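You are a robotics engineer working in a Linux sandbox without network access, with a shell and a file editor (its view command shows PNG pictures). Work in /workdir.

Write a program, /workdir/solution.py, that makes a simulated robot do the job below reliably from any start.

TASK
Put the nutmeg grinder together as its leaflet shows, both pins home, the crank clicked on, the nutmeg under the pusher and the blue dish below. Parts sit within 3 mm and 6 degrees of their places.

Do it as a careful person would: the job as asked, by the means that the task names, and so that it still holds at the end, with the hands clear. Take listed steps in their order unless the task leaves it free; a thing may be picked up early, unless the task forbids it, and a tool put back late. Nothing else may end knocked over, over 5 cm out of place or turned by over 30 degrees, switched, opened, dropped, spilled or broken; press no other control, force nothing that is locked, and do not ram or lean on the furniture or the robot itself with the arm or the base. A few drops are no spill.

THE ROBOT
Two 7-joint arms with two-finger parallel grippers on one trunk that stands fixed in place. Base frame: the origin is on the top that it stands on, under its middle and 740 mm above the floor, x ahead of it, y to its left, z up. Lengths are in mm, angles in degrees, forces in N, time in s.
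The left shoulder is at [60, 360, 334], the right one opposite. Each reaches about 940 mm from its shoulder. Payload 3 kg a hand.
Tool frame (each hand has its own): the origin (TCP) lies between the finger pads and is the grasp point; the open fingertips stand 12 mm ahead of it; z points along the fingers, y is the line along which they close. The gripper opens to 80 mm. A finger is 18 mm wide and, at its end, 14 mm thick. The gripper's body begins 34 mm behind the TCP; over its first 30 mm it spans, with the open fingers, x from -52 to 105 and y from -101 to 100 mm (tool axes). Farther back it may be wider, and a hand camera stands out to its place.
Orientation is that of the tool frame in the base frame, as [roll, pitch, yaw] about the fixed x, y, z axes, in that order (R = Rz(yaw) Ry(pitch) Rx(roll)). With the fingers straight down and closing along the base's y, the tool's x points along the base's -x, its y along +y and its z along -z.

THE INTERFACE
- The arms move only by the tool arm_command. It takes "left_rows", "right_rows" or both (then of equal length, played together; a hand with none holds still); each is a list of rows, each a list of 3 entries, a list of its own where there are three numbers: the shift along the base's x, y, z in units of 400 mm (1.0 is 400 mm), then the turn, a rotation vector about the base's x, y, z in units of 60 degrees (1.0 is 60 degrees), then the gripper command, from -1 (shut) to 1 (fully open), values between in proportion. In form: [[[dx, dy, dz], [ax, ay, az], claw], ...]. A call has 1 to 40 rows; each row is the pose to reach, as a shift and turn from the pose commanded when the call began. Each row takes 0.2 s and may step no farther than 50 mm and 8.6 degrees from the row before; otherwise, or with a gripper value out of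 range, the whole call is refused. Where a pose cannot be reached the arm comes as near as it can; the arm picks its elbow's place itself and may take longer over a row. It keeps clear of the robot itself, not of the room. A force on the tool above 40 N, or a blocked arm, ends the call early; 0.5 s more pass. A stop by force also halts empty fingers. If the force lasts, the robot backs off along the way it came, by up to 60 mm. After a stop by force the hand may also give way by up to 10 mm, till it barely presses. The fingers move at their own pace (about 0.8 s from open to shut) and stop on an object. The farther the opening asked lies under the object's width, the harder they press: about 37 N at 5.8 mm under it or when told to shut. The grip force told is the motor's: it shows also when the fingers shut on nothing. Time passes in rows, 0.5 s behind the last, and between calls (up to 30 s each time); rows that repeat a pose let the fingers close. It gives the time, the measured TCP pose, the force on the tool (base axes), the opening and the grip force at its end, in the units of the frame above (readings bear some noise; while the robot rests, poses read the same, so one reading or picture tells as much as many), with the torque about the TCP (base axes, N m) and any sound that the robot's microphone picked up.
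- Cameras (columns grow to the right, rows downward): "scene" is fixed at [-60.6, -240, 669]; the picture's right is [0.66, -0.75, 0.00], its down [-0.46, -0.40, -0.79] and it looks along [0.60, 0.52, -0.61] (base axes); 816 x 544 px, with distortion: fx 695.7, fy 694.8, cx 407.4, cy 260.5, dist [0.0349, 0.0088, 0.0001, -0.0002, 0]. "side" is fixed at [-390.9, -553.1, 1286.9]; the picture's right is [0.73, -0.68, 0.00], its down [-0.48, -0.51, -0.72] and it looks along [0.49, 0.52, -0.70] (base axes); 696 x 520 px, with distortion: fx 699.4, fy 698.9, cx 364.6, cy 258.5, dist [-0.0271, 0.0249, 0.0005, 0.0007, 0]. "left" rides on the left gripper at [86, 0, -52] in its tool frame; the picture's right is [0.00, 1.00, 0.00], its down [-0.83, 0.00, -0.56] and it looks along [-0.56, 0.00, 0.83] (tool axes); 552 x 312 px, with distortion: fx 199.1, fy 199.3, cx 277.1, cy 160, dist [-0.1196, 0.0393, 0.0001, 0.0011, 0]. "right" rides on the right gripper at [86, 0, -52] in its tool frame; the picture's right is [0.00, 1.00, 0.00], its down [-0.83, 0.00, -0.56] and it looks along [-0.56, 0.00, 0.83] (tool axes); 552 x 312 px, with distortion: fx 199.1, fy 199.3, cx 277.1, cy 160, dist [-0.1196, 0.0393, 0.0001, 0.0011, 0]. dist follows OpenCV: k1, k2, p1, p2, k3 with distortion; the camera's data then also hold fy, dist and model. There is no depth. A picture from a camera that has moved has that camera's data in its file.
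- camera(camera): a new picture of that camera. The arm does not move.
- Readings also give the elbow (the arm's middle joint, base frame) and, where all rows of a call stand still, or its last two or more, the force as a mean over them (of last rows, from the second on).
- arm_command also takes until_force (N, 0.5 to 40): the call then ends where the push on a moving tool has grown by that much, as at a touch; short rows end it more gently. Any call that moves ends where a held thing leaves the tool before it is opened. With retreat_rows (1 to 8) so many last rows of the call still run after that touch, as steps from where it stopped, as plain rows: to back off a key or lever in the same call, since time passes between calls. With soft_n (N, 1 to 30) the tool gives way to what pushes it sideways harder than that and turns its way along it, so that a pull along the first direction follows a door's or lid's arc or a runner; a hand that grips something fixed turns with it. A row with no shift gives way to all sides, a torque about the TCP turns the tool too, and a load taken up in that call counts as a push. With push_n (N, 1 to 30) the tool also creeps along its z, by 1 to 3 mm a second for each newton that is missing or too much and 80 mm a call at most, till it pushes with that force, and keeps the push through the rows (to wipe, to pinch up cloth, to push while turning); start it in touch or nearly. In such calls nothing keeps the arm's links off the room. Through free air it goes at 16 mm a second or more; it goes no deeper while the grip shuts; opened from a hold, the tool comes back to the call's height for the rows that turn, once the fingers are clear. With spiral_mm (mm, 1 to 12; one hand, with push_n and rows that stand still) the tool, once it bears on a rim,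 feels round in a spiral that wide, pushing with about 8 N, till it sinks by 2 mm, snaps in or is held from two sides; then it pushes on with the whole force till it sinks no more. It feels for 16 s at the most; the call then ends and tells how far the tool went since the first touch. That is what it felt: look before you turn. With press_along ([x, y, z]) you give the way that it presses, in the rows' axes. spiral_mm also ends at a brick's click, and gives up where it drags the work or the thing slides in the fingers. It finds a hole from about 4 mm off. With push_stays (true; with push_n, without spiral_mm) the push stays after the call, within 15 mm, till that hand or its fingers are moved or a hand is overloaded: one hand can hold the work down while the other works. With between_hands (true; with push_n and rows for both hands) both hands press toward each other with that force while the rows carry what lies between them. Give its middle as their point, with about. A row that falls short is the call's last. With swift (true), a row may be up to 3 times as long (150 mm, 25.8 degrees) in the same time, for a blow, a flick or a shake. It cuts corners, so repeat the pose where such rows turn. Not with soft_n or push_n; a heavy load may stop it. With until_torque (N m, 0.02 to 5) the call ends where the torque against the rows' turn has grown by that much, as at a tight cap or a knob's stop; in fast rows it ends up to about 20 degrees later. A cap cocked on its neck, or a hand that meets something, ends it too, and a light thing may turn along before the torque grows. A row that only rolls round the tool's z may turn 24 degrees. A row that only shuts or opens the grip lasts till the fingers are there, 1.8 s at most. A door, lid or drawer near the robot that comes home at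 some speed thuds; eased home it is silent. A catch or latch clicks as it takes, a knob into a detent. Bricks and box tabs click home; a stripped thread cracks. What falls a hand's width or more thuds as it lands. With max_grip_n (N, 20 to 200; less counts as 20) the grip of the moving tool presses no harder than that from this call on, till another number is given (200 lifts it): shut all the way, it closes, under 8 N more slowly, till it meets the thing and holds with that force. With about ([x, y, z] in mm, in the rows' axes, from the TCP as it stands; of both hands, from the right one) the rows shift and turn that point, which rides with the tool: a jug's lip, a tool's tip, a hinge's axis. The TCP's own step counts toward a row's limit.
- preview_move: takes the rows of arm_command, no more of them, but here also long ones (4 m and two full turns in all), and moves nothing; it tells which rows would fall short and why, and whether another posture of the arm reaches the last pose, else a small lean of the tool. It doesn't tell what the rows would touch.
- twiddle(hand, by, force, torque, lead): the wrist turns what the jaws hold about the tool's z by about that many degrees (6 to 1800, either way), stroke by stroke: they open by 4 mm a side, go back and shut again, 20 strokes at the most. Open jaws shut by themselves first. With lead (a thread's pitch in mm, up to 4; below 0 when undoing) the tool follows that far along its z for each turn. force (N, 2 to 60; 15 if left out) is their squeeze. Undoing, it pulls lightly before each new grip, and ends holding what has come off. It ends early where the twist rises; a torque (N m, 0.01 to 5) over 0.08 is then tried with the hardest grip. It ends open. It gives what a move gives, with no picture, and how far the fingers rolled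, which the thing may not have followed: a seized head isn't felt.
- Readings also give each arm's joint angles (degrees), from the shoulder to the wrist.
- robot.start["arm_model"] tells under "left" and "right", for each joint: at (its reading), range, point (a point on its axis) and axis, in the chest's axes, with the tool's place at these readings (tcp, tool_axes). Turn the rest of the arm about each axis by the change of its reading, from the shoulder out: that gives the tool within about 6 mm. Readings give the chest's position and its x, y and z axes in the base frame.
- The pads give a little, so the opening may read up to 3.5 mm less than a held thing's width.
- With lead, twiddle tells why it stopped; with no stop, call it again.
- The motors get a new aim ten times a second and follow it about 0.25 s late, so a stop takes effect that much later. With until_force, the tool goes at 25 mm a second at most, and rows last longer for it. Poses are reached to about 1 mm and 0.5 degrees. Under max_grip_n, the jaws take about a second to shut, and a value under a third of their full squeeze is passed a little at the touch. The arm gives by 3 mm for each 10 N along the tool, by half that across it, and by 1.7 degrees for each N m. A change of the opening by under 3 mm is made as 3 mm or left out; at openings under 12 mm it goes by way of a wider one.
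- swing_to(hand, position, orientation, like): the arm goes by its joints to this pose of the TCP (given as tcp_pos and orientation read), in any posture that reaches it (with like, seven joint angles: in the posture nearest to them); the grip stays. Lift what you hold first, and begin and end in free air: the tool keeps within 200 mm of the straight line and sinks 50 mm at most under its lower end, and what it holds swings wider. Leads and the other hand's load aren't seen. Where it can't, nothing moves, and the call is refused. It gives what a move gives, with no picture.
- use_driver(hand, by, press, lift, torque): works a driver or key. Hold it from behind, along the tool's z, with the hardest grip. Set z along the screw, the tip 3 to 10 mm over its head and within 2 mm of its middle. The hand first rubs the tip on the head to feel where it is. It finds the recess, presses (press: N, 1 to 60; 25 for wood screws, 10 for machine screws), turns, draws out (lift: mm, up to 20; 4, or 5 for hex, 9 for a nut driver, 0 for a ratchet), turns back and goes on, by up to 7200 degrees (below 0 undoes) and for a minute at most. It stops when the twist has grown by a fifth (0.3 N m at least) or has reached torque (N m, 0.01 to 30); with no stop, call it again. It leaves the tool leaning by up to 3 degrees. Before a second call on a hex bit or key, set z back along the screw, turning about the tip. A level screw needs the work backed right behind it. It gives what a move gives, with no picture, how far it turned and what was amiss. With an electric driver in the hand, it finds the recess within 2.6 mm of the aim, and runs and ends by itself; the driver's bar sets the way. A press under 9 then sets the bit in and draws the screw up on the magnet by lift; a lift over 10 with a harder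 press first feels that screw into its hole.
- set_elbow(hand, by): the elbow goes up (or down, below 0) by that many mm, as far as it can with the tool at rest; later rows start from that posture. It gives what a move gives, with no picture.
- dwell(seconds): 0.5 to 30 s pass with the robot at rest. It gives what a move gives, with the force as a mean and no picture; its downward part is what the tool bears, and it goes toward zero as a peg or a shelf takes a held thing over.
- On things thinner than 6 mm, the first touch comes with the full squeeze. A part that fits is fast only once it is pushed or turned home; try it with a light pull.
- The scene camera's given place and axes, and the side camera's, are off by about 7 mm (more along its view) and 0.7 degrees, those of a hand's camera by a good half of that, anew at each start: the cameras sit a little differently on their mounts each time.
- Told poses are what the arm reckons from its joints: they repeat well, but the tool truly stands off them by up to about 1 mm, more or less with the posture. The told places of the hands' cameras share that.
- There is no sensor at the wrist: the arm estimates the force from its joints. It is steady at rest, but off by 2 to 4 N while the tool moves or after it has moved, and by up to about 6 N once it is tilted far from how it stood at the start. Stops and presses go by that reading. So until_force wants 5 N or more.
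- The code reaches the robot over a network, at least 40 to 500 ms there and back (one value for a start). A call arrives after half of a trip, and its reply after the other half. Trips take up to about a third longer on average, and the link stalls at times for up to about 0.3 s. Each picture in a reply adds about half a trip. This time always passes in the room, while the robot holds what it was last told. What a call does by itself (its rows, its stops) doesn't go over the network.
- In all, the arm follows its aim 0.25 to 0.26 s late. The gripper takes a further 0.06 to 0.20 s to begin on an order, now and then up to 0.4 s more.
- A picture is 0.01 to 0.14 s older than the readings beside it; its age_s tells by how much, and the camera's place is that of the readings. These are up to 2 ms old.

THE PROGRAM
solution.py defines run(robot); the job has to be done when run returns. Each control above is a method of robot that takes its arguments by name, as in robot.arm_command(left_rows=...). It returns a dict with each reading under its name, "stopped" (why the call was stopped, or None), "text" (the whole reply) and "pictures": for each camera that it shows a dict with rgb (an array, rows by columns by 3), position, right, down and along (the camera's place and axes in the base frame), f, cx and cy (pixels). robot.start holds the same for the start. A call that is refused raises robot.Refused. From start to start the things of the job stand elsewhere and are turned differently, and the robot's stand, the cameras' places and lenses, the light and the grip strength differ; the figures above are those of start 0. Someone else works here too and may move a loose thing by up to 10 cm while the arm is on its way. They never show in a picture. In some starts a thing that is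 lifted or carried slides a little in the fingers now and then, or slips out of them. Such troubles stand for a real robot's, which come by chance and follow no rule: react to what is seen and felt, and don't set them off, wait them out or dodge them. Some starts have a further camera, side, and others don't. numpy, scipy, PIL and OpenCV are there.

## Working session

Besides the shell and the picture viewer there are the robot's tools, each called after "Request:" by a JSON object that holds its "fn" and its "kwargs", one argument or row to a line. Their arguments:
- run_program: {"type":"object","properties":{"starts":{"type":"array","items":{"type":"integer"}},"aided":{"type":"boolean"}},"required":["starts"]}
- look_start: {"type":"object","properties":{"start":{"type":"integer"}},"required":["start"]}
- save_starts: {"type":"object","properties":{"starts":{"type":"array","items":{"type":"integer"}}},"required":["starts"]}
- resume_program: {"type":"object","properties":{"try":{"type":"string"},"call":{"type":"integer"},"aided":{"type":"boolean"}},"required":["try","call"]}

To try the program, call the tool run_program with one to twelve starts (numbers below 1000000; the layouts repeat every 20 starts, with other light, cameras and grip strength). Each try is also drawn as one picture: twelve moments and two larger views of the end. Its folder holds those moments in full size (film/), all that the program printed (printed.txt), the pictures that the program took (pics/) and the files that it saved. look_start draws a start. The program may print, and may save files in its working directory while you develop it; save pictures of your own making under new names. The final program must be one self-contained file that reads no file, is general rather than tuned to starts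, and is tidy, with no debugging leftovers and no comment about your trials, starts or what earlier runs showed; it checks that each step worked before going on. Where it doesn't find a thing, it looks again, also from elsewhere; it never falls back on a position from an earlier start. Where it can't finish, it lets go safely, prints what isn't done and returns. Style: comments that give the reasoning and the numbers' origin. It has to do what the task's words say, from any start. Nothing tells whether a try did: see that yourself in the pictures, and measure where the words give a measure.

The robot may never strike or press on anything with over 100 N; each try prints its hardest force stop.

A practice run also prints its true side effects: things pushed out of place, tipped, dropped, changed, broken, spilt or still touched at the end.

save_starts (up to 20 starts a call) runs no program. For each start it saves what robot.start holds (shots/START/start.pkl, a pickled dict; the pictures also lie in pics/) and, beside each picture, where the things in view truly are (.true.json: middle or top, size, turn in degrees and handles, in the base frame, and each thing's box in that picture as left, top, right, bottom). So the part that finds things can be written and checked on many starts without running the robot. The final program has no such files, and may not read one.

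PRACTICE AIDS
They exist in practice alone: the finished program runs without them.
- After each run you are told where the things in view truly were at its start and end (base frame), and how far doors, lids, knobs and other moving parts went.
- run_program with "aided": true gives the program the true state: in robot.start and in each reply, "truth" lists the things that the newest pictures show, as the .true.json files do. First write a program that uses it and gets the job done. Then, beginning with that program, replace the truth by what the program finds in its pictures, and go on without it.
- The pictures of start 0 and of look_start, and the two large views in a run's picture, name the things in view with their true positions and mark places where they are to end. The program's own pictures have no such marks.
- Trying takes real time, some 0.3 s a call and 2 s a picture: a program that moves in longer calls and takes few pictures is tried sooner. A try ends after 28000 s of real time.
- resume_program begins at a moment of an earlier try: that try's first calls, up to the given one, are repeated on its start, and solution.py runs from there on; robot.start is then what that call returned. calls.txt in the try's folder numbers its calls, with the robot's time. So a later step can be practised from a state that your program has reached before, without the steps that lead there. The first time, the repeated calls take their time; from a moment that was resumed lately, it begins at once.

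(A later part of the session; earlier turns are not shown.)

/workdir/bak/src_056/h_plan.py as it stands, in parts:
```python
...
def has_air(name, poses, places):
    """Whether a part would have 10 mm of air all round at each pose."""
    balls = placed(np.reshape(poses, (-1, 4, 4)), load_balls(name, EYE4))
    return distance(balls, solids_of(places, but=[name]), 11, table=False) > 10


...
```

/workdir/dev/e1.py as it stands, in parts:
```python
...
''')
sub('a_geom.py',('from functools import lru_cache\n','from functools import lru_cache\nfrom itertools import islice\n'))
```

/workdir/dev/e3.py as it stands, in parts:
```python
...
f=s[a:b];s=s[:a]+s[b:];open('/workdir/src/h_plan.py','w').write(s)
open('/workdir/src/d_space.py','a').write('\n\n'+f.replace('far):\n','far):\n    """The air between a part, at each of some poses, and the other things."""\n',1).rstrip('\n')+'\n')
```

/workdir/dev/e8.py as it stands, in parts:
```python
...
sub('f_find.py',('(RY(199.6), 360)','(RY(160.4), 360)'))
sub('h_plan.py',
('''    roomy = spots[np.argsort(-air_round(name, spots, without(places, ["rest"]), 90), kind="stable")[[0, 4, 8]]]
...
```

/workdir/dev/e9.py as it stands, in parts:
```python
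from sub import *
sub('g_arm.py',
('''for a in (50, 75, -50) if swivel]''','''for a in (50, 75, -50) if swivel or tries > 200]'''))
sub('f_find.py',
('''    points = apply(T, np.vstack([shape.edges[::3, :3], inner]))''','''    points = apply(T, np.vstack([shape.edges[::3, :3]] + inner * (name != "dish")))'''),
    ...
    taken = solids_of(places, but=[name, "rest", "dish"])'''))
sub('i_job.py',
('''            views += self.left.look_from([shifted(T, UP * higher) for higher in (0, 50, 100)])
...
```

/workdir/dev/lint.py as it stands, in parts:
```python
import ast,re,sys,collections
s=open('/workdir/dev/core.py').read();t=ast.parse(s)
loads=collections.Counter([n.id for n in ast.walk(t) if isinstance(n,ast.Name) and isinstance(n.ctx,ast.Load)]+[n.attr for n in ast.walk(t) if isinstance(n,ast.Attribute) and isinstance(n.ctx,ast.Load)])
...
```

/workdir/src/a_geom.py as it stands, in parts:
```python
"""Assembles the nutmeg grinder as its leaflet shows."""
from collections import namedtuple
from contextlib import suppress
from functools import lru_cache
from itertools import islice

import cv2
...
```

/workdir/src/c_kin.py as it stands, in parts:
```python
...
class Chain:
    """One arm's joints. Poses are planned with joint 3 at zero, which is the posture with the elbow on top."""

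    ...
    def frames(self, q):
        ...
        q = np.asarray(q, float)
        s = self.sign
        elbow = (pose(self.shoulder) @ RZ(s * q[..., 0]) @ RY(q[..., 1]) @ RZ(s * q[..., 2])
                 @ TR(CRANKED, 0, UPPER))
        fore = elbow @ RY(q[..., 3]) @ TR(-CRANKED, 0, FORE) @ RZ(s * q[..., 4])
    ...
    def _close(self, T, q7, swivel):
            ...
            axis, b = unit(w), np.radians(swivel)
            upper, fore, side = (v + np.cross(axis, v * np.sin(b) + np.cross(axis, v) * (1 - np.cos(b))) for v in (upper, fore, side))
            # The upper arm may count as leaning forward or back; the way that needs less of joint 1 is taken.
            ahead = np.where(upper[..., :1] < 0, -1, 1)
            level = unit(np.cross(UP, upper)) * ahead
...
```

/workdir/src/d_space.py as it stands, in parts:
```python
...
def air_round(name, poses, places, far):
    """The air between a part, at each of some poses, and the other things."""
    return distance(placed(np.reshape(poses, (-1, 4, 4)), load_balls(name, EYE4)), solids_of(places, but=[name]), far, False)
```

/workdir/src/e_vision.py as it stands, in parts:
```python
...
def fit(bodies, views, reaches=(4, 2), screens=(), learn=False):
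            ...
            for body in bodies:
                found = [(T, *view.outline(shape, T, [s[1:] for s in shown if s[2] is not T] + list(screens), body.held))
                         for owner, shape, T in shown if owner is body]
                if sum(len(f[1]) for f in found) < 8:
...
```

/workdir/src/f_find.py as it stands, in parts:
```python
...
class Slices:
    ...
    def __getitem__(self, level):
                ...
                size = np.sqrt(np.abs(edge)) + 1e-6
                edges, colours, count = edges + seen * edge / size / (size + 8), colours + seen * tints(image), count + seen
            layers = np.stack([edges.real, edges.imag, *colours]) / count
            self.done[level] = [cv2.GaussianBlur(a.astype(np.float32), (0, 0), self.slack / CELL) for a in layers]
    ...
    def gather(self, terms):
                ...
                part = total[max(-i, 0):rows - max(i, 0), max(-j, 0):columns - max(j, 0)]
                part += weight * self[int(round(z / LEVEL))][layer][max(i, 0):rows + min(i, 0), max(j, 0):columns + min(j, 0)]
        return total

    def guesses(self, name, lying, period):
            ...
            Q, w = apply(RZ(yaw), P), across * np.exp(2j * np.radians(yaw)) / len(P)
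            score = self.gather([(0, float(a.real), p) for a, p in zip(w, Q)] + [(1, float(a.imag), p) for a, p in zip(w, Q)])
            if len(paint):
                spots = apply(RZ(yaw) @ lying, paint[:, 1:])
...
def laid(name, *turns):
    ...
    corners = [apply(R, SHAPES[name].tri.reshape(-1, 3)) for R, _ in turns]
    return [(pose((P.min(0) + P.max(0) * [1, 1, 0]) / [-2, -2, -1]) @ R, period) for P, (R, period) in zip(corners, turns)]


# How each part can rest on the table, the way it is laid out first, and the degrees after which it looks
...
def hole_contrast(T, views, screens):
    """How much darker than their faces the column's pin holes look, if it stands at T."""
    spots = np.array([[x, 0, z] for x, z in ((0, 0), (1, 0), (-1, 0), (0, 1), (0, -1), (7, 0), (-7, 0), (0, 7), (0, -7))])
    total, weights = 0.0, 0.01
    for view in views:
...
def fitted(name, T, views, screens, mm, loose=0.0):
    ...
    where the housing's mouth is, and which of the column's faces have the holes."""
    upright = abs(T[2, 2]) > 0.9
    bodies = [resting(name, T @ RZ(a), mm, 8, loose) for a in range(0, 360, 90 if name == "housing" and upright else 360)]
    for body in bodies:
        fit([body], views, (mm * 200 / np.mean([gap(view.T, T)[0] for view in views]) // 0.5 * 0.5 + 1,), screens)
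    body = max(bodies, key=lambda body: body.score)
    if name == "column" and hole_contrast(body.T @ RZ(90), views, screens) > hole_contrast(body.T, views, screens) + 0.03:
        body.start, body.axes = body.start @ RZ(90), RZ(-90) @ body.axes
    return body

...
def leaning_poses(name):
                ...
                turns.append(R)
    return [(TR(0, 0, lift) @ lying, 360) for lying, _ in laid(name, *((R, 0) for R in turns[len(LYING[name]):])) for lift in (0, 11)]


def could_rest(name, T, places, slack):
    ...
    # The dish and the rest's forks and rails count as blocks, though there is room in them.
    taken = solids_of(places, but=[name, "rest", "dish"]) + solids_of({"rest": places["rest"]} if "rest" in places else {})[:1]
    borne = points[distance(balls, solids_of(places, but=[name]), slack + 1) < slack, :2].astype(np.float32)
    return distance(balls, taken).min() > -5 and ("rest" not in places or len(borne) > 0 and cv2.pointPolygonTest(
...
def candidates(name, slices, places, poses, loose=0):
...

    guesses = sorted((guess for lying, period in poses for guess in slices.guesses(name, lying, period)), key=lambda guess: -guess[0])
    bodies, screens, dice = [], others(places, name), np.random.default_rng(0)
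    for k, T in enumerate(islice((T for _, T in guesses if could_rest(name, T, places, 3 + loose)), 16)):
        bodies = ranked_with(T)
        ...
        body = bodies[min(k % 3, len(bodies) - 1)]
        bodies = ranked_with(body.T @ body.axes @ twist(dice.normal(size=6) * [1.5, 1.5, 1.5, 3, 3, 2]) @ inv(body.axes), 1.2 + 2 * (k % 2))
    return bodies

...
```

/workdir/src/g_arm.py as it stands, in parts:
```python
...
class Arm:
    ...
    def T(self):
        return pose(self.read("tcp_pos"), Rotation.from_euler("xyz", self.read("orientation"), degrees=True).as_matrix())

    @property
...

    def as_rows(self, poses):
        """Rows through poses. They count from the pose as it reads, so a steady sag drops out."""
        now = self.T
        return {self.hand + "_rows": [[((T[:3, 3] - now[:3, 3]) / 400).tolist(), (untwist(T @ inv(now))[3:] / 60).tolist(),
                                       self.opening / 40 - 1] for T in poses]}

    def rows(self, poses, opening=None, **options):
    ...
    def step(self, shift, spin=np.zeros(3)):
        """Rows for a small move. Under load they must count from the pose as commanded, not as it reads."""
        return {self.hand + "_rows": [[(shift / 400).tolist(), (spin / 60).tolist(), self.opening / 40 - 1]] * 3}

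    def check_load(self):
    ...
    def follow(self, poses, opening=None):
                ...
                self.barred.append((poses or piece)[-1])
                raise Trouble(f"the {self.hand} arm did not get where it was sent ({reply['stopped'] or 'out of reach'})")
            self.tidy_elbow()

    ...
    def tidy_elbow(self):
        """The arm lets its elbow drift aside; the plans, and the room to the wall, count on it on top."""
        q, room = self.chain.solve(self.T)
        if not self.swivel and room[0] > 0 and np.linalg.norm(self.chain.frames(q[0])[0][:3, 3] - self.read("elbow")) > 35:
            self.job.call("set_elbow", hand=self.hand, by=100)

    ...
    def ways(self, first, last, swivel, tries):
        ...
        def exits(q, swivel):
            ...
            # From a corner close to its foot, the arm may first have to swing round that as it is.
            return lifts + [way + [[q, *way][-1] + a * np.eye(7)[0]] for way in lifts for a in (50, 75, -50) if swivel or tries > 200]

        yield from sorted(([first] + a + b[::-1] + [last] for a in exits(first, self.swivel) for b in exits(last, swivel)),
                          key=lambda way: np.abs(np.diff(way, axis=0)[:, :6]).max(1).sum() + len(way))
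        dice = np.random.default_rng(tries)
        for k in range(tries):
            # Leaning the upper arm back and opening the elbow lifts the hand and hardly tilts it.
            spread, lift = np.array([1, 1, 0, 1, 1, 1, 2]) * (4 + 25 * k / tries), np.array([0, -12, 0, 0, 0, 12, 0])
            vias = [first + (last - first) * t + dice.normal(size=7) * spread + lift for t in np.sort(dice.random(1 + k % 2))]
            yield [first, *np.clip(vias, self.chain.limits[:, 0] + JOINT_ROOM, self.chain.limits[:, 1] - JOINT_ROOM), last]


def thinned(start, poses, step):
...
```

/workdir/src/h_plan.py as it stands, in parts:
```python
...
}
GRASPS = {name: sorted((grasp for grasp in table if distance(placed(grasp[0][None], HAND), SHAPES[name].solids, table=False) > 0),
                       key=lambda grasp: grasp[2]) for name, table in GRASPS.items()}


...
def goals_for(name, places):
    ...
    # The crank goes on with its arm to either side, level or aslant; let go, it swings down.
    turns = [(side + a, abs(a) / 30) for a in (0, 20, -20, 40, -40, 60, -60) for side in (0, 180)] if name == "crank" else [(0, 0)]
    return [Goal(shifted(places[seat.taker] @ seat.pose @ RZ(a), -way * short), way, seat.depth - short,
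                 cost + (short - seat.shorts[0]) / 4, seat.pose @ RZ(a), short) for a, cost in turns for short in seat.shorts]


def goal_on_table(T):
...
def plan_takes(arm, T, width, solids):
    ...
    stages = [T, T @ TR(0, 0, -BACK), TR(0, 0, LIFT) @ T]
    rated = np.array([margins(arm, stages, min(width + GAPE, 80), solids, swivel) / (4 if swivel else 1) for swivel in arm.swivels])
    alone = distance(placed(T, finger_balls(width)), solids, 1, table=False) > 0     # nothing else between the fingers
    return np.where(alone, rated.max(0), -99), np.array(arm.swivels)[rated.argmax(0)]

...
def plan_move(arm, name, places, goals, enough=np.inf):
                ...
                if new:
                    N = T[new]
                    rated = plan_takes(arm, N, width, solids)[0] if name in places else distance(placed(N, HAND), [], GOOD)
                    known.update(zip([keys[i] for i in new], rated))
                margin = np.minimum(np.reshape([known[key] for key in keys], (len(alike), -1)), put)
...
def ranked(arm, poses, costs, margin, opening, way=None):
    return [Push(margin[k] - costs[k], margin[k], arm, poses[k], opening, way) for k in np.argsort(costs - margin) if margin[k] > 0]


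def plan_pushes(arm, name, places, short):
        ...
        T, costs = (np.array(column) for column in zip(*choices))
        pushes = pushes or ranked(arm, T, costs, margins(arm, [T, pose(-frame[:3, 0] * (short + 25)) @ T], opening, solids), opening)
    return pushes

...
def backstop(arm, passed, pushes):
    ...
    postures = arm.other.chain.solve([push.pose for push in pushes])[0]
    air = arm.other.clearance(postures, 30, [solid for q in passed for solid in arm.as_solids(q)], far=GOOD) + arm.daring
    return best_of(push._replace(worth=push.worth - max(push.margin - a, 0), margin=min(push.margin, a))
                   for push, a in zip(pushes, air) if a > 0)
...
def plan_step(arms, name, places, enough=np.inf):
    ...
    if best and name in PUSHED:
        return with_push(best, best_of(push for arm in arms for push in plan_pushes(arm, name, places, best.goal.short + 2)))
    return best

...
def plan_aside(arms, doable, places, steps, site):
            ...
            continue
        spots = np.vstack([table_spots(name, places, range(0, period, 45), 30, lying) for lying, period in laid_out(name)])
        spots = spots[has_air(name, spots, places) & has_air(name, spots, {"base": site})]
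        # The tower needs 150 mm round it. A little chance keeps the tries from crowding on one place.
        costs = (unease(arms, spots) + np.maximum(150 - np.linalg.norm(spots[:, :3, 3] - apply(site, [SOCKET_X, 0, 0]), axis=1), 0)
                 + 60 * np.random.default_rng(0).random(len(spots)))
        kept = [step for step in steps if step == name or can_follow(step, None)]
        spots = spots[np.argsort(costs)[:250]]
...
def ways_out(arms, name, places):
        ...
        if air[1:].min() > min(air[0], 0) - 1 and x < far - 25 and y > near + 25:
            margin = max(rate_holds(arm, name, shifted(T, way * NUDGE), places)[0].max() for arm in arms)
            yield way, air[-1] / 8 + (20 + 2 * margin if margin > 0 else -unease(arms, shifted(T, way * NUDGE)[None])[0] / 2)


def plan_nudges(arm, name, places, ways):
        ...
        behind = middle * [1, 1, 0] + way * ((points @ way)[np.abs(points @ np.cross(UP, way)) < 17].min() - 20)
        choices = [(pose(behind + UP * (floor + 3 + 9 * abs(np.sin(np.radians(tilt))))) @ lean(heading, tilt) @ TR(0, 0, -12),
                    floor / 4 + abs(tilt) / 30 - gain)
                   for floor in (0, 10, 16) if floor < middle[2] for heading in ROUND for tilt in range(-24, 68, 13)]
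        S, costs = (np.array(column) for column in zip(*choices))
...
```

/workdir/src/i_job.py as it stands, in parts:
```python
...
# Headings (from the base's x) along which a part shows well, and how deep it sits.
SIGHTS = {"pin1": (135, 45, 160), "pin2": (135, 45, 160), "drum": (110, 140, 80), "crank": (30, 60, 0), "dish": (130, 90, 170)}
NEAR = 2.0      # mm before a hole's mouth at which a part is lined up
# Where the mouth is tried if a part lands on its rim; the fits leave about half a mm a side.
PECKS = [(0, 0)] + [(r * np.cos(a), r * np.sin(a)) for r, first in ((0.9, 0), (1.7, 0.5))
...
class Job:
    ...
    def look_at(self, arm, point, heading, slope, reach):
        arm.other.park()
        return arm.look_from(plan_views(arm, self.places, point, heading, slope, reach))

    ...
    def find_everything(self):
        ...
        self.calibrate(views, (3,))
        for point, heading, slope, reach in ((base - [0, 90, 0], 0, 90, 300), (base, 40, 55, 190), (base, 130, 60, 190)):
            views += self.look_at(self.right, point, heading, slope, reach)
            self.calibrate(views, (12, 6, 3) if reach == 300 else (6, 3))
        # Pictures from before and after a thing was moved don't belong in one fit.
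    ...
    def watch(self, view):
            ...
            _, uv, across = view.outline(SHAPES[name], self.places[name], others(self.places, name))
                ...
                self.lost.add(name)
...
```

```bash
cd /workdir/dev && cat sub.py && cat > /tmp/ed1.py <<'E'
import sys;sys.path.insert(0,'/workdir/dev')
from sub import *
sub('c_kin.py',
("""            upper, fore, side = (v + np.cross(axis, v * np.sin(b) + np.cross(axis, v) * (1 - np.cos(b))) for v in (upper, fore, side))
""","""            upper, fore, side = (v + np.cross(axis, v * np.sin(b) + np.cross(axis, v) * (1 - np.cos(b)))
                                 for v in (upper, fore, side))
"""),
("""        s = self.sign
        q = np.degrees(np.stack([s * q1, q2, s * q3, q4, s * angle_about(fore, side, y), angle_about(y, fore, z), 0 * d], -1))
""","""        s, q5, q6 = self.sign, angle_about(fore, side, y), angle_about(y, fore, z)
        q = np.degrees(np.stack([s * q1, q2, s * q3, q4, s * q5, q6, 0 * d], -1))
"""),
('''    """One arm's joints. Poses are planned with joint 3 at zero, which is the posture with the elbow on top."""''',
 '''    """One arm's joints. Unless a swivel is asked for, poses are solved with joint 3 at zero, the elbow on top."""'''))
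sub('d_space.py',
("""    return distance(placed(np.reshape(poses, (-1, 4, 4)), load_balls(name, EYE4)), solids_of(places, but=[name]), far, False)
""","""    balls = placed(np.reshape(poses, (-1, 4, 4)), load_balls(name, EYE4))
    return distance(balls, solids_of(places, but=[name]), far, table=False)
"""))
sub('e_vision.py',
("""                found = [(T, *view.outline(shape, T, [s[1:] for s in shown if s[2] is not T] + list(screens), body.held))
""","""                found = [(T, *view.outline(shape, T, [*(s[1:] for s in shown if s[2] is not T), *screens], body.held))
"""))
sub('f_find.py',
("""                edges, colours, count = edges + seen * edge / size / (size + 8), colours + seen * tints(image), count + seen
""","""                edges = edges + seen * edge / size / (size + 8)
                colours, count = colours + seen * tints(image), count + seen
"""),
("""                part += weight * self[int(round(z / LEVEL))][layer][max(i, 0):rows + min(i, 0), max(j, 0):columns + min(j, 0)]
""","""                values = self[int(round(z / LEVEL))][layer]
                part += weight * values[max(i, 0):rows + min(i, 0), max(j, 0):columns + min(j, 0)]
"""),
("""            score = self.gather([(0, float(a.real), p) for a, p in zip(w, Q)] + [(1, float(a.imag), p) for a, p in zip(w, Q)])
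""","""            score = self.gather([(k, float(a), p) for k, part in enumerate((w.real, w.imag)) for a, p in zip(part, Q)])
"""),
("""    return [(pose((P.min(0) + P.max(0) * [1, 1, 0]) / [-2, -2, -1]) @ R, period) for P, (R, period) in zip(corners, turns)]
""","""    return [(pose((P.min(0) + P.max(0) * [1, 1, 0]) / [-2, -2, -1]) @ R, period)
            for P, (R, period) in zip(corners, turns)]
"""),
("""    spots = np.array([[x, 0, z] for x, z in ((0, 0), (1, 0), (-1, 0), (0, 1), (0, -1), (7, 0), (-7, 0), (0, 7), (0, -7))])
""","""    # Five spots lie in a hole, and four on the face round it.
    spots = np.array([[0, 0, 0]] + [[r * x, 0, r * z] for r in (1, 7) for x, z in ((1, 0), (-1, 0), (0, 1), (0, -1))])
"""),
("""    upright = abs(T[2, 2]) > 0.9
    bodies = [resting(name, T @ RZ(a), mm, 8, loose) for a in range(0, 360, 90 if name == "housing" and upright else 360)]
""","""    turns = SQUARE if name == "housing" and abs(T[2, 2]) > 0.9 else (0,)
    bodies = [resting(name, T @ RZ(a), mm, 8, loose) for a in turns]
"""),
("""    if name == "column" and hole_contrast(body.T @ RZ(90), views, screens) > hole_contrast(body.T, views, screens) + 0.03:
        body.start, body.axes = body.start @ RZ(90), RZ(-90) @ body.axes
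""","""    if name == "column":
        as_fitted, crosswise = (hole_contrast(body.T @ RZ(a), views, screens) for a in (0, 90))
        if crosswise > as_fitted + 0.03:
            body.start, body.axes = body.start @ RZ(90), RZ(-90) @ body.axes
"""),
("""    return [(TR(0, 0, lift) @ lying, 360) for lying, _ in laid(name, *((R, 0) for R in turns[len(LYING[name]):])) for lift in (0, 11)]
""","""    leaning = laid(name, *((R, 360) for R in turns[len(LYING[name]):]))
    return [(TR(0, 0, lift) @ lying, period) for lying, period in leaning for lift in (0, 11)]
"""),
("""    taken = solids_of(places, but=[name, "rest", "dish"]) + solids_of({"rest": places["rest"]} if "rest" in places else {})[:1]
""","""    board = solids_of({"rest": places["rest"]})[:1] if "rest" in places else []
    taken = solids_of(places, but=[name, "rest", "dish"]) + board
"""),
("""    guesses = sorted((guess for lying, period in poses for guess in slices.guesses(name, lying, period)), key=lambda guess: -guess[0])
""","""    guesses = sorted((guess for lying, period in poses for guess in slices.guesses(name, lying, period)),
                     key=lambda guess: -guess[0])
"""),
("""        bodies = ranked_with(body.T @ body.axes @ twist(dice.normal(size=6) * [1.5, 1.5, 1.5, 3, 3, 2]) @ inv(body.axes), 1.2 + 2 * (k % 2))
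""","""        shake = body.axes @ twist(dice.normal(size=6) * [1.5, 1.5, 1.5, 3, 3, 2]) @ inv(body.axes)
        bodies = ranked_with(body.T @ shake, 1.2 + 2 * (k % 2))
"""))
sub('g_arm.py',
("""        return pose(self.read("tcp_pos"), Rotation.from_euler("xyz", self.read("orientation"), degrees=True).as_matrix())
""","""        rotation = Rotation.from_euler("xyz", self.read("orientation"), degrees=True)
        return pose(self.read("tcp_pos"), rotation.as_matrix())
"""),
("""        return {self.hand + "_rows": [[((T[:3, 3] - now[:3, 3]) / 400).tolist(), (untwist(T @ inv(now))[3:] / 60).tolist(),
                                       self.opening / 40 - 1] for T in poses]}
""","""        return {self.hand + "_rows": [self.row(T[:3, 3] - now[:3, 3], untwist(T @ inv(now))[3:]) for T in poses]}
"""),
("""    def as_rows(self, poses):
""","""    def row(self, shift, spin):
        return [(shift / 400).tolist(), (spin / 60).tolist(), self.opening / 40 - 1]

    def as_rows(self, poses):
"""),
("""        return {self.hand + "_rows": [[(shift / 400).tolist(), (spin / 60).tolist(), self.opening / 40 - 1]] * 3}
""","""        return {self.hand + "_rows": [self.row(shift, spin)] * 3}
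"""),
("""                raise Trouble(f"the {self.hand} arm did not get where it was sent ({reply['stopped'] or 'out of reach'})")
""","""                why = reply["stopped"] or "out of reach"
                raise Trouble(f"the {self.hand} arm did not get where it was sent ({why})")
"""),
("""        q, room = self.chain.solve(self.T)
        if not self.swivel and room[0] > 0 and np.linalg.norm(self.chain.frames(q[0])[0][:3, 3] - self.read("elbow")) > 35:
""","""        (q,), (room,) = self.chain.solve(self.T)
        if not self.swivel and room > 0 and np.linalg.norm(self.chain.frames(q)[0][:3, 3] - self.read("elbow")) > 35:
"""),
("""            return lifts + [way + [[q, *way][-1] + a * np.eye(7)[0]] for way in lifts for a in (50, 75, -50) if swivel or tries > 200]

        yield from sorted(([first] + a + b[::-1] + [last] for a in exits(first, self.swivel) for b in exits(last, swivel)),
                          key=lambda way: np.abs(np.diff(way, axis=0)[:, :6]).max(1).sum() + len(way))
        dice = np.random.default_rng(tries)
""","""            swings = (50, 75, -50) if swivel or tries > 200 else ()
            return lifts + [way + [[q, *way][-1] + a * np.eye(7)[0]] for way in lifts for a in swings]

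        plain = [[first, *a, *b[::-1], last] for a in exits(first, self.swivel) for b in exits(last, swivel)]
        yield from sorted(plain, key=lambda way: np.abs(np.diff(way, axis=0)[:, :6]).max(1).sum() + len(way))
        dice, (low, high) = np.random.default_rng(tries), self.chain.limits.T
"""),
("""            vias = [first + (last - first) * t + dice.normal(size=7) * spread + lift for t in np.sort(dice.random(1 + k % 2))]
            yield [first, *np.clip(vias, self.chain.limits[:, 0] + JOINT_ROOM, self.chain.limits[:, 1] - JOINT_ROOM), last]
""","""            vias = [first + (last - first) * t + dice.normal(size=7) * spread + lift
                    for t in np.sort(dice.random(1 + k % 2))]
            yield [first, *np.clip(vias, low + JOINT_ROOM, high - JOINT_ROOM), last]
"""))
sub('h_plan.py',
("""GRASPS = {name: sorted((grasp for grasp in table if distance(placed(grasp[0][None], HAND), SHAPES[name].solids, table=False) > 0),
                       key=lambda grasp: grasp[2]) for name, table in GRASPS.items()}
""","""GRASPS = {name: [grasp for grasp in sorted(table, key=lambda grasp: grasp[2])
                 if distance(placed(grasp[0][None], HAND), SHAPES[name].solids, table=False) > 0]
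          for name, table in GRASPS.items()}
"""),
("""    turns = [(side + a, abs(a) / 30) for a in (0, 20, -20, 40, -40, 60, -60) for side in (0, 180)] if name == "crank" else [(0, 0)]
""","""    swung = [(side + a, abs(a) / 30) for a in (0, 20, -20, 40, -40, 60, -60) for side in (0, 180)]
"""),
("""                 cost + (short - seat.shorts[0]) / 4, seat.pose @ RZ(a), short) for a, cost in turns for short in seat.shorts]
""","""                 cost + (short - seat.shorts[0]) / 4, seat.pose @ RZ(a), short)
            for a, cost in (swung if name == "crank" else [(0, 0)]) for short in seat.shorts]
"""),
("""    rated = np.array([margins(arm, stages, min(width + GAPE, 80), solids, swivel) / (4 if swivel else 1) for swivel in arm.swivels])
""","""    rated = np.array([margins(arm, stages, min(width + GAPE, 80), solids, swivel) / (4 if swivel else 1)
                      for swivel in arm.swivels])
"""),
("""                    N = T[new]
                    rated = plan_takes(arm, N, width, solids)[0] if name in places else distance(placed(N, HAND), [], GOOD)
""","""                    rated = (plan_takes(arm, T[new], width, solids)[0] if name in places else
                             distance(placed(T[new], HAND), [], GOOD))
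"""),
("""    return [Push(margin[k] - costs[k], margin[k], arm, poses[k], opening, way) for k in np.argsort(costs - margin) if margin[k] > 0]
""","""    return [Push(margin[k] - costs[k], margin[k], arm, poses[k], opening, way)
            for k in np.argsort(costs - margin) if margin[k] > 0]
"""),
("""        pushes = pushes or ranked(arm, T, costs, margins(arm, [T, pose(-frame[:3, 0] * (short + 25)) @ T], opening, solids), opening)
""","""        stages = [T, pose(-frame[:3, 0] * (short + 25)) @ T]
        pushes = pushes or ranked(arm, T, costs, margins(arm, stages, opening, solids), opening)
"""),
("""    air = arm.other.clearance(postures, 30, [solid for q in passed for solid in arm.as_solids(q)], far=GOOD) + arm.daring
""","""    solids = [solid for q in passed for solid in arm.as_solids(q)]
    air = arm.other.clearance(postures, 30, solids, far=GOOD) + arm.daring
"""),
("""        return with_push(best, best_of(push for arm in arms for push in plan_pushes(arm, name, places, best.goal.short + 2)))
""","""        pushes = [push for arm in arms for push in plan_pushes(arm, name, places, best.goal.short + 2)]
        return with_push(best, best_of(pushes))
"""),
("""        spots = np.vstack([table_spots(name, places, range(0, period, 45), 30, lying) for lying, period in laid_out(name)])
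""","""        spots = np.vstack([table_spots(name, places, range(0, period, 45), 30, lying)
                           for lying, period in laid_out(name)])
"""),
("""        costs = (unease(arms, spots) + np.maximum(150 - np.linalg.norm(spots[:, :3, 3] - apply(site, [SOCKET_X, 0, 0]), axis=1), 0)
                 + 60 * np.random.default_rng(0).random(len(spots)))
""","""        crowding = np.maximum(150 - np.linalg.norm(spots[:, :3, 3] - apply(site, [SOCKET_X, 0, 0]), axis=1), 0)
        costs = unease(arms, spots) + crowding + 60 * np.random.default_rng(0).random(len(spots))
"""),
("""            margin = max(rate_holds(arm, name, shifted(T, way * NUDGE), places)[0].max() for arm in arms)
            yield way, air[-1] / 8 + (20 + 2 * margin if margin > 0 else -unease(arms, shifted(T, way * NUDGE)[None])[0] / 2)
""","""            there = shifted(T, way * NUDGE)
            margin = max(rate_holds(arm, name, there, places)[0].max() for arm in arms)
            yield way, air[-1] / 8 + (20 + 2 * margin if margin > 0 else -unease(arms, there[None])[0] / 2)
"""),
("""        choices = [(pose(behind + UP * (floor + 3 + 9 * abs(np.sin(np.radians(tilt))))) @ lean(heading, tilt) @ TR(0, 0, -12),
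                    floor / 4 + abs(tilt) / 30 - gain)
""","""        choices = [(pose(behind + UP * (floor + 3 + 9 * abs(np.sin(np.radians(tilt))))) @ lean(heading, tilt)
                    @ TR(0, 0, -12), floor / 4 + abs(tilt) / 30 - gain)
"""))
sub('i_job.py',
("""SIGHTS = {"pin1": (135, 45, 160), "pin2": (135, 45, 160), "drum": (110, 140, 80), "crank": (30, 60, 0), "dish": (130, 90, 170)}
""","""SIGHTS = {"pin1": (135, 45, 160), "pin2": (135, 45, 160), "drum": (110, 140, 80), "crank": (30, 60, 0),
          "dish": (130, 90, 170)}
"""),
("""        for point, heading, slope, reach in ((base - [0, 90, 0], 0, 90, 300), (base, 40, 55, 190), (base, 130, 60, 190)):
            views += self.look_at(self.right, point, heading, slope, reach)
""","""        for nearer, heading, slope, reach in ((90, 0, 90, 300), (0, 40, 55, 190), (0, 130, 60, 190)):
            views += self.look_at(self.right, base - [0, nearer, 0], heading, slope, reach)
"""),
("""            if len(uv) > {"nutmeg": 15, "base": 120}.get(name, 50) and view.match(uv, across, 3, 1.5)[1].mean() < ABSENT:
""","""            enough = {"nutmeg": 15, "base": 120}.get(name, 50)
            if len(uv) > enough and view.match(uv, across, 3, 1.5)[1].mean() < ABSENT:
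"""),
("""            bodies = [Body([(name, EYE4)], T @ RZ(a), (mm, mm, along, degrees, degrees, 6)) for a in (0, 7, -7, 14, -14, 21, -21)]
""","""            bodies = [Body([(name, EYE4)], T @ RZ(a), (mm, mm, along, degrees, degrees, 6))
                      for a in (0, 7, -7, 14, -14, 21, -21)]
"""),
("""        score = max(body.score - {"nutmeg": 1, "drum": 0.2 * (1 - colour)}.get(name, 0), SURE * colour * (len(views) > 1))
""","""        by_edges = body.score - {"nutmeg": 1, "drum": 0.2 * (1 - colour)}.get(name, 0)
        score = max(by_edges, SURE * colour * (len(views) > 1))
"""),
("""            if not (name in ("chute", "pusher") and landed > goal.length - 3 and self.corner_first(arm, shifted(T, -way * landed), k)):
""","""            on_rim = name in ("chute", "pusher") and landed > goal.length - 3
            if not (on_rim and self.corner_first(arm, shifted(T, -way * landed), k)):
"""),
("""            touched = arm.push(""","""            arm.push("""),
("""dbg("  peck", k, touched,""","""dbg("  peck", k, bool(self.reply["stopped"]),"""),
("""        poses = [corner @ TR(out, 0, up) @ RY(tilt) @ inv(corner) @ T
                 for out, up, tilt in ((-2.2, 2.5, 7), (-2.2, -2.2, 7), (2, -2.2, 7), (2, -2.2, 0), (1, -4, 0), (0, -5, 0))]
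""","""        stages = (-2.2, 2.5, 7), (-2.2, -2.2, 7), (2, -2.2, 7), (2, -2.2, 0), (1, -4, 0), (0, -5, 0)
        poses = [corner @ TR(out, 0, up) @ RY(tilt) @ inv(corner) @ T for out, up, tilt in stages]
"""),
("""            push = best_of(push._replace(worth=push.worth - cost) for arm, cost in zip(self.arms, (0, 4)) for push in planner(arm))
""","""            push = best_of(push._replace(worth=push.worth - cost)
                           for arm, cost in zip(self.arms, (0, 4)) for push in planner(arm))
"""),
("""        return off @ way, np.linalg.norm(np.cross(off, way)), slant if name in (*PUSHED, "dish", "nutmeg") else gap(seat, T)[1]
""","""        degrees = slant if name in (*PUSHED, "dish", "nutmeg") else gap(seat, T)[1]
        return off @ way, np.linalg.norm(np.cross(off, way)), degrees
"""),
("""        return (-6 < short < (3.5 if SEATS[name].way[2] else 2.1) and aside < (2.6 if name == "dish" else 5) and degrees < (25 if name == "crank" else 4.5)
                or name == "nutmeg")
""","""        return name == "nutmeg" or (-6 < short < (3.5 if SEATS[name].way[2] else 2.1)
                                    and aside < (2.6 if name == "dish" else 5)
                                    and degrees < (25 if name == "crank" else 4.5))
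"""),
("""            views += self.look_at(self.left, middle, yaw_of(self.places["base"]) + heading, 85 if name == "nutmeg" else 35, 150)
""","""            slope = 85 if name == "nutmeg" else 35
            views += self.look_at(self.left, middle, yaw_of(self.places["base"]) + heading, slope, 150)
"""),
("""            raise Trouble("it sits {:.1f} mm short, {:.1f} mm aside and {:.1f} degrees askew".format(*self.misfit(name)))
""","""            short, aside, degrees = self.misfit(name)
            raise Trouble(f"it sits {short:.1f} mm short, {aside:.1f} mm aside and {degrees:.1f} degrees askew")
"""),
("""        views = [view for heading in (140, 90, 50) for view in self.look_at(self.left, middle, front + heading, 30, 190)]
""","""        views = [view for heading in (140, 90, 50)
                 for view in self.look_at(self.left, middle, front + heading, 30, 190)]
"""),
("""        return arm.look_from(plan_views""","""        return arm.look_from(plan_views"""))
sub('a_geom.py',('''"""Assembles the nutmeg grinder as its leaflet shows."""''',
'''"""Assembles the nutmeg grinder as its leaflet shows.

The hands' cameras find the parts by fitting models of their edges. Each step is planned with models of the
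arms and of all that stands on the table, lined up by a picture that shows both the part and its seat, felt
home, and looked at afterwards. A step that fails is tried again, once all things have been looked at anew.
"""'''))
E
python3 /tmp/ed1.py && FINAL=1 python3 build.py && python3 lint.py; grep -n "def push" -A7 ../src/g_arm.py; grep -n "\.push(" ../src/*.py
```

```text
def sub(f,*pairs):
    s=open('/workdir/src/'+f).read()
    for a,b in pairs:
        assert s.count(a)==1,(f,a,s.count(a))
        s=s.replace(a,b)
    open('/workdir/src/'+f,'w').write(s)
def cut(f,start,end,new):
    s=open('/workdir/src/'+f).read();assert s.count(start)==1,(start,s.count(start));a=s.index(start);b=s.index(end,a) if end else len(s)
    open('/workdir/src/'+f,'w').write(s[:a]+new+s[b:])
unused def run
undefined set()
2476 lines; >120: 0 >130: 0
111:    def push(self, way, length, force, step=1.5):
112-        """Goes up to `length` along `way` till the push has grown by `force`; tells whether it touched."""
113-        now = self.T
114-        reply = self.rows(line(now, shifted(now, way * length), max(step, length / 38)), until_force=force)
115-        self.check_load()
116-        return bool(reply["stopped"])
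117-
118-    def feel_to(self, T, way=None, force=12):
../src/g_arm.py:123:        while left > 4 and self.push(way, left - 3, force, 4):
../src/i_job.py:322:        arm.push(-UP, height + (10 if name == "base" else 4), 14 if name == "base" else 6)
../src/i_job.py:385:            arm.push(way, left_to_go() + beyond, 8 if way[2] < -0.5 else 6)
../src/i_job.py:540:                arm.push(push.way, NUDGE + 5, 9)
../src/i_job.py:725:            arm.push(-UP, arm.T[2, 3], 8)
```

```bash
cd /workdir && python3 dev/build.py && cat /tmp/t70a.txt /tmp/t70b.txt | cut -c1-330
```

```text
0 2s base [455. 340.] 9 [base: column 8/t25 [509. 207.] 2s] -> [455. 340.] 1 8/t15 colu 8/t10 pin1 5/t45 hous 8/t50 pin2 6/t55/s8 drum 8/t35 cran R7/t12 chut 8/t5 nutm R8/t0 push 8/t0 dish 1/t30
1 7s base [455. 336.] -83 -> [495. 356.] 5 0/t0 colu 5/t45 pin1 4/t40 hous 8/t35 pin2 6/t55/s8 drum 8/t35 cran R8/t23 chut 8/t40 nutm 4/t10 push 8/t0 dish 1/t30
2 2s base [426. 328.] -10 [housing: housing 0/t40 [521. 418.] 2s] colu 8/t30 pin1 5/t45 hous 8/t20 pin2 6/t55/s8 drum 8/t35 cran R8/t23 chut 8/t5 nutm 7/t5 push 7/t5 dish 1/t30
```

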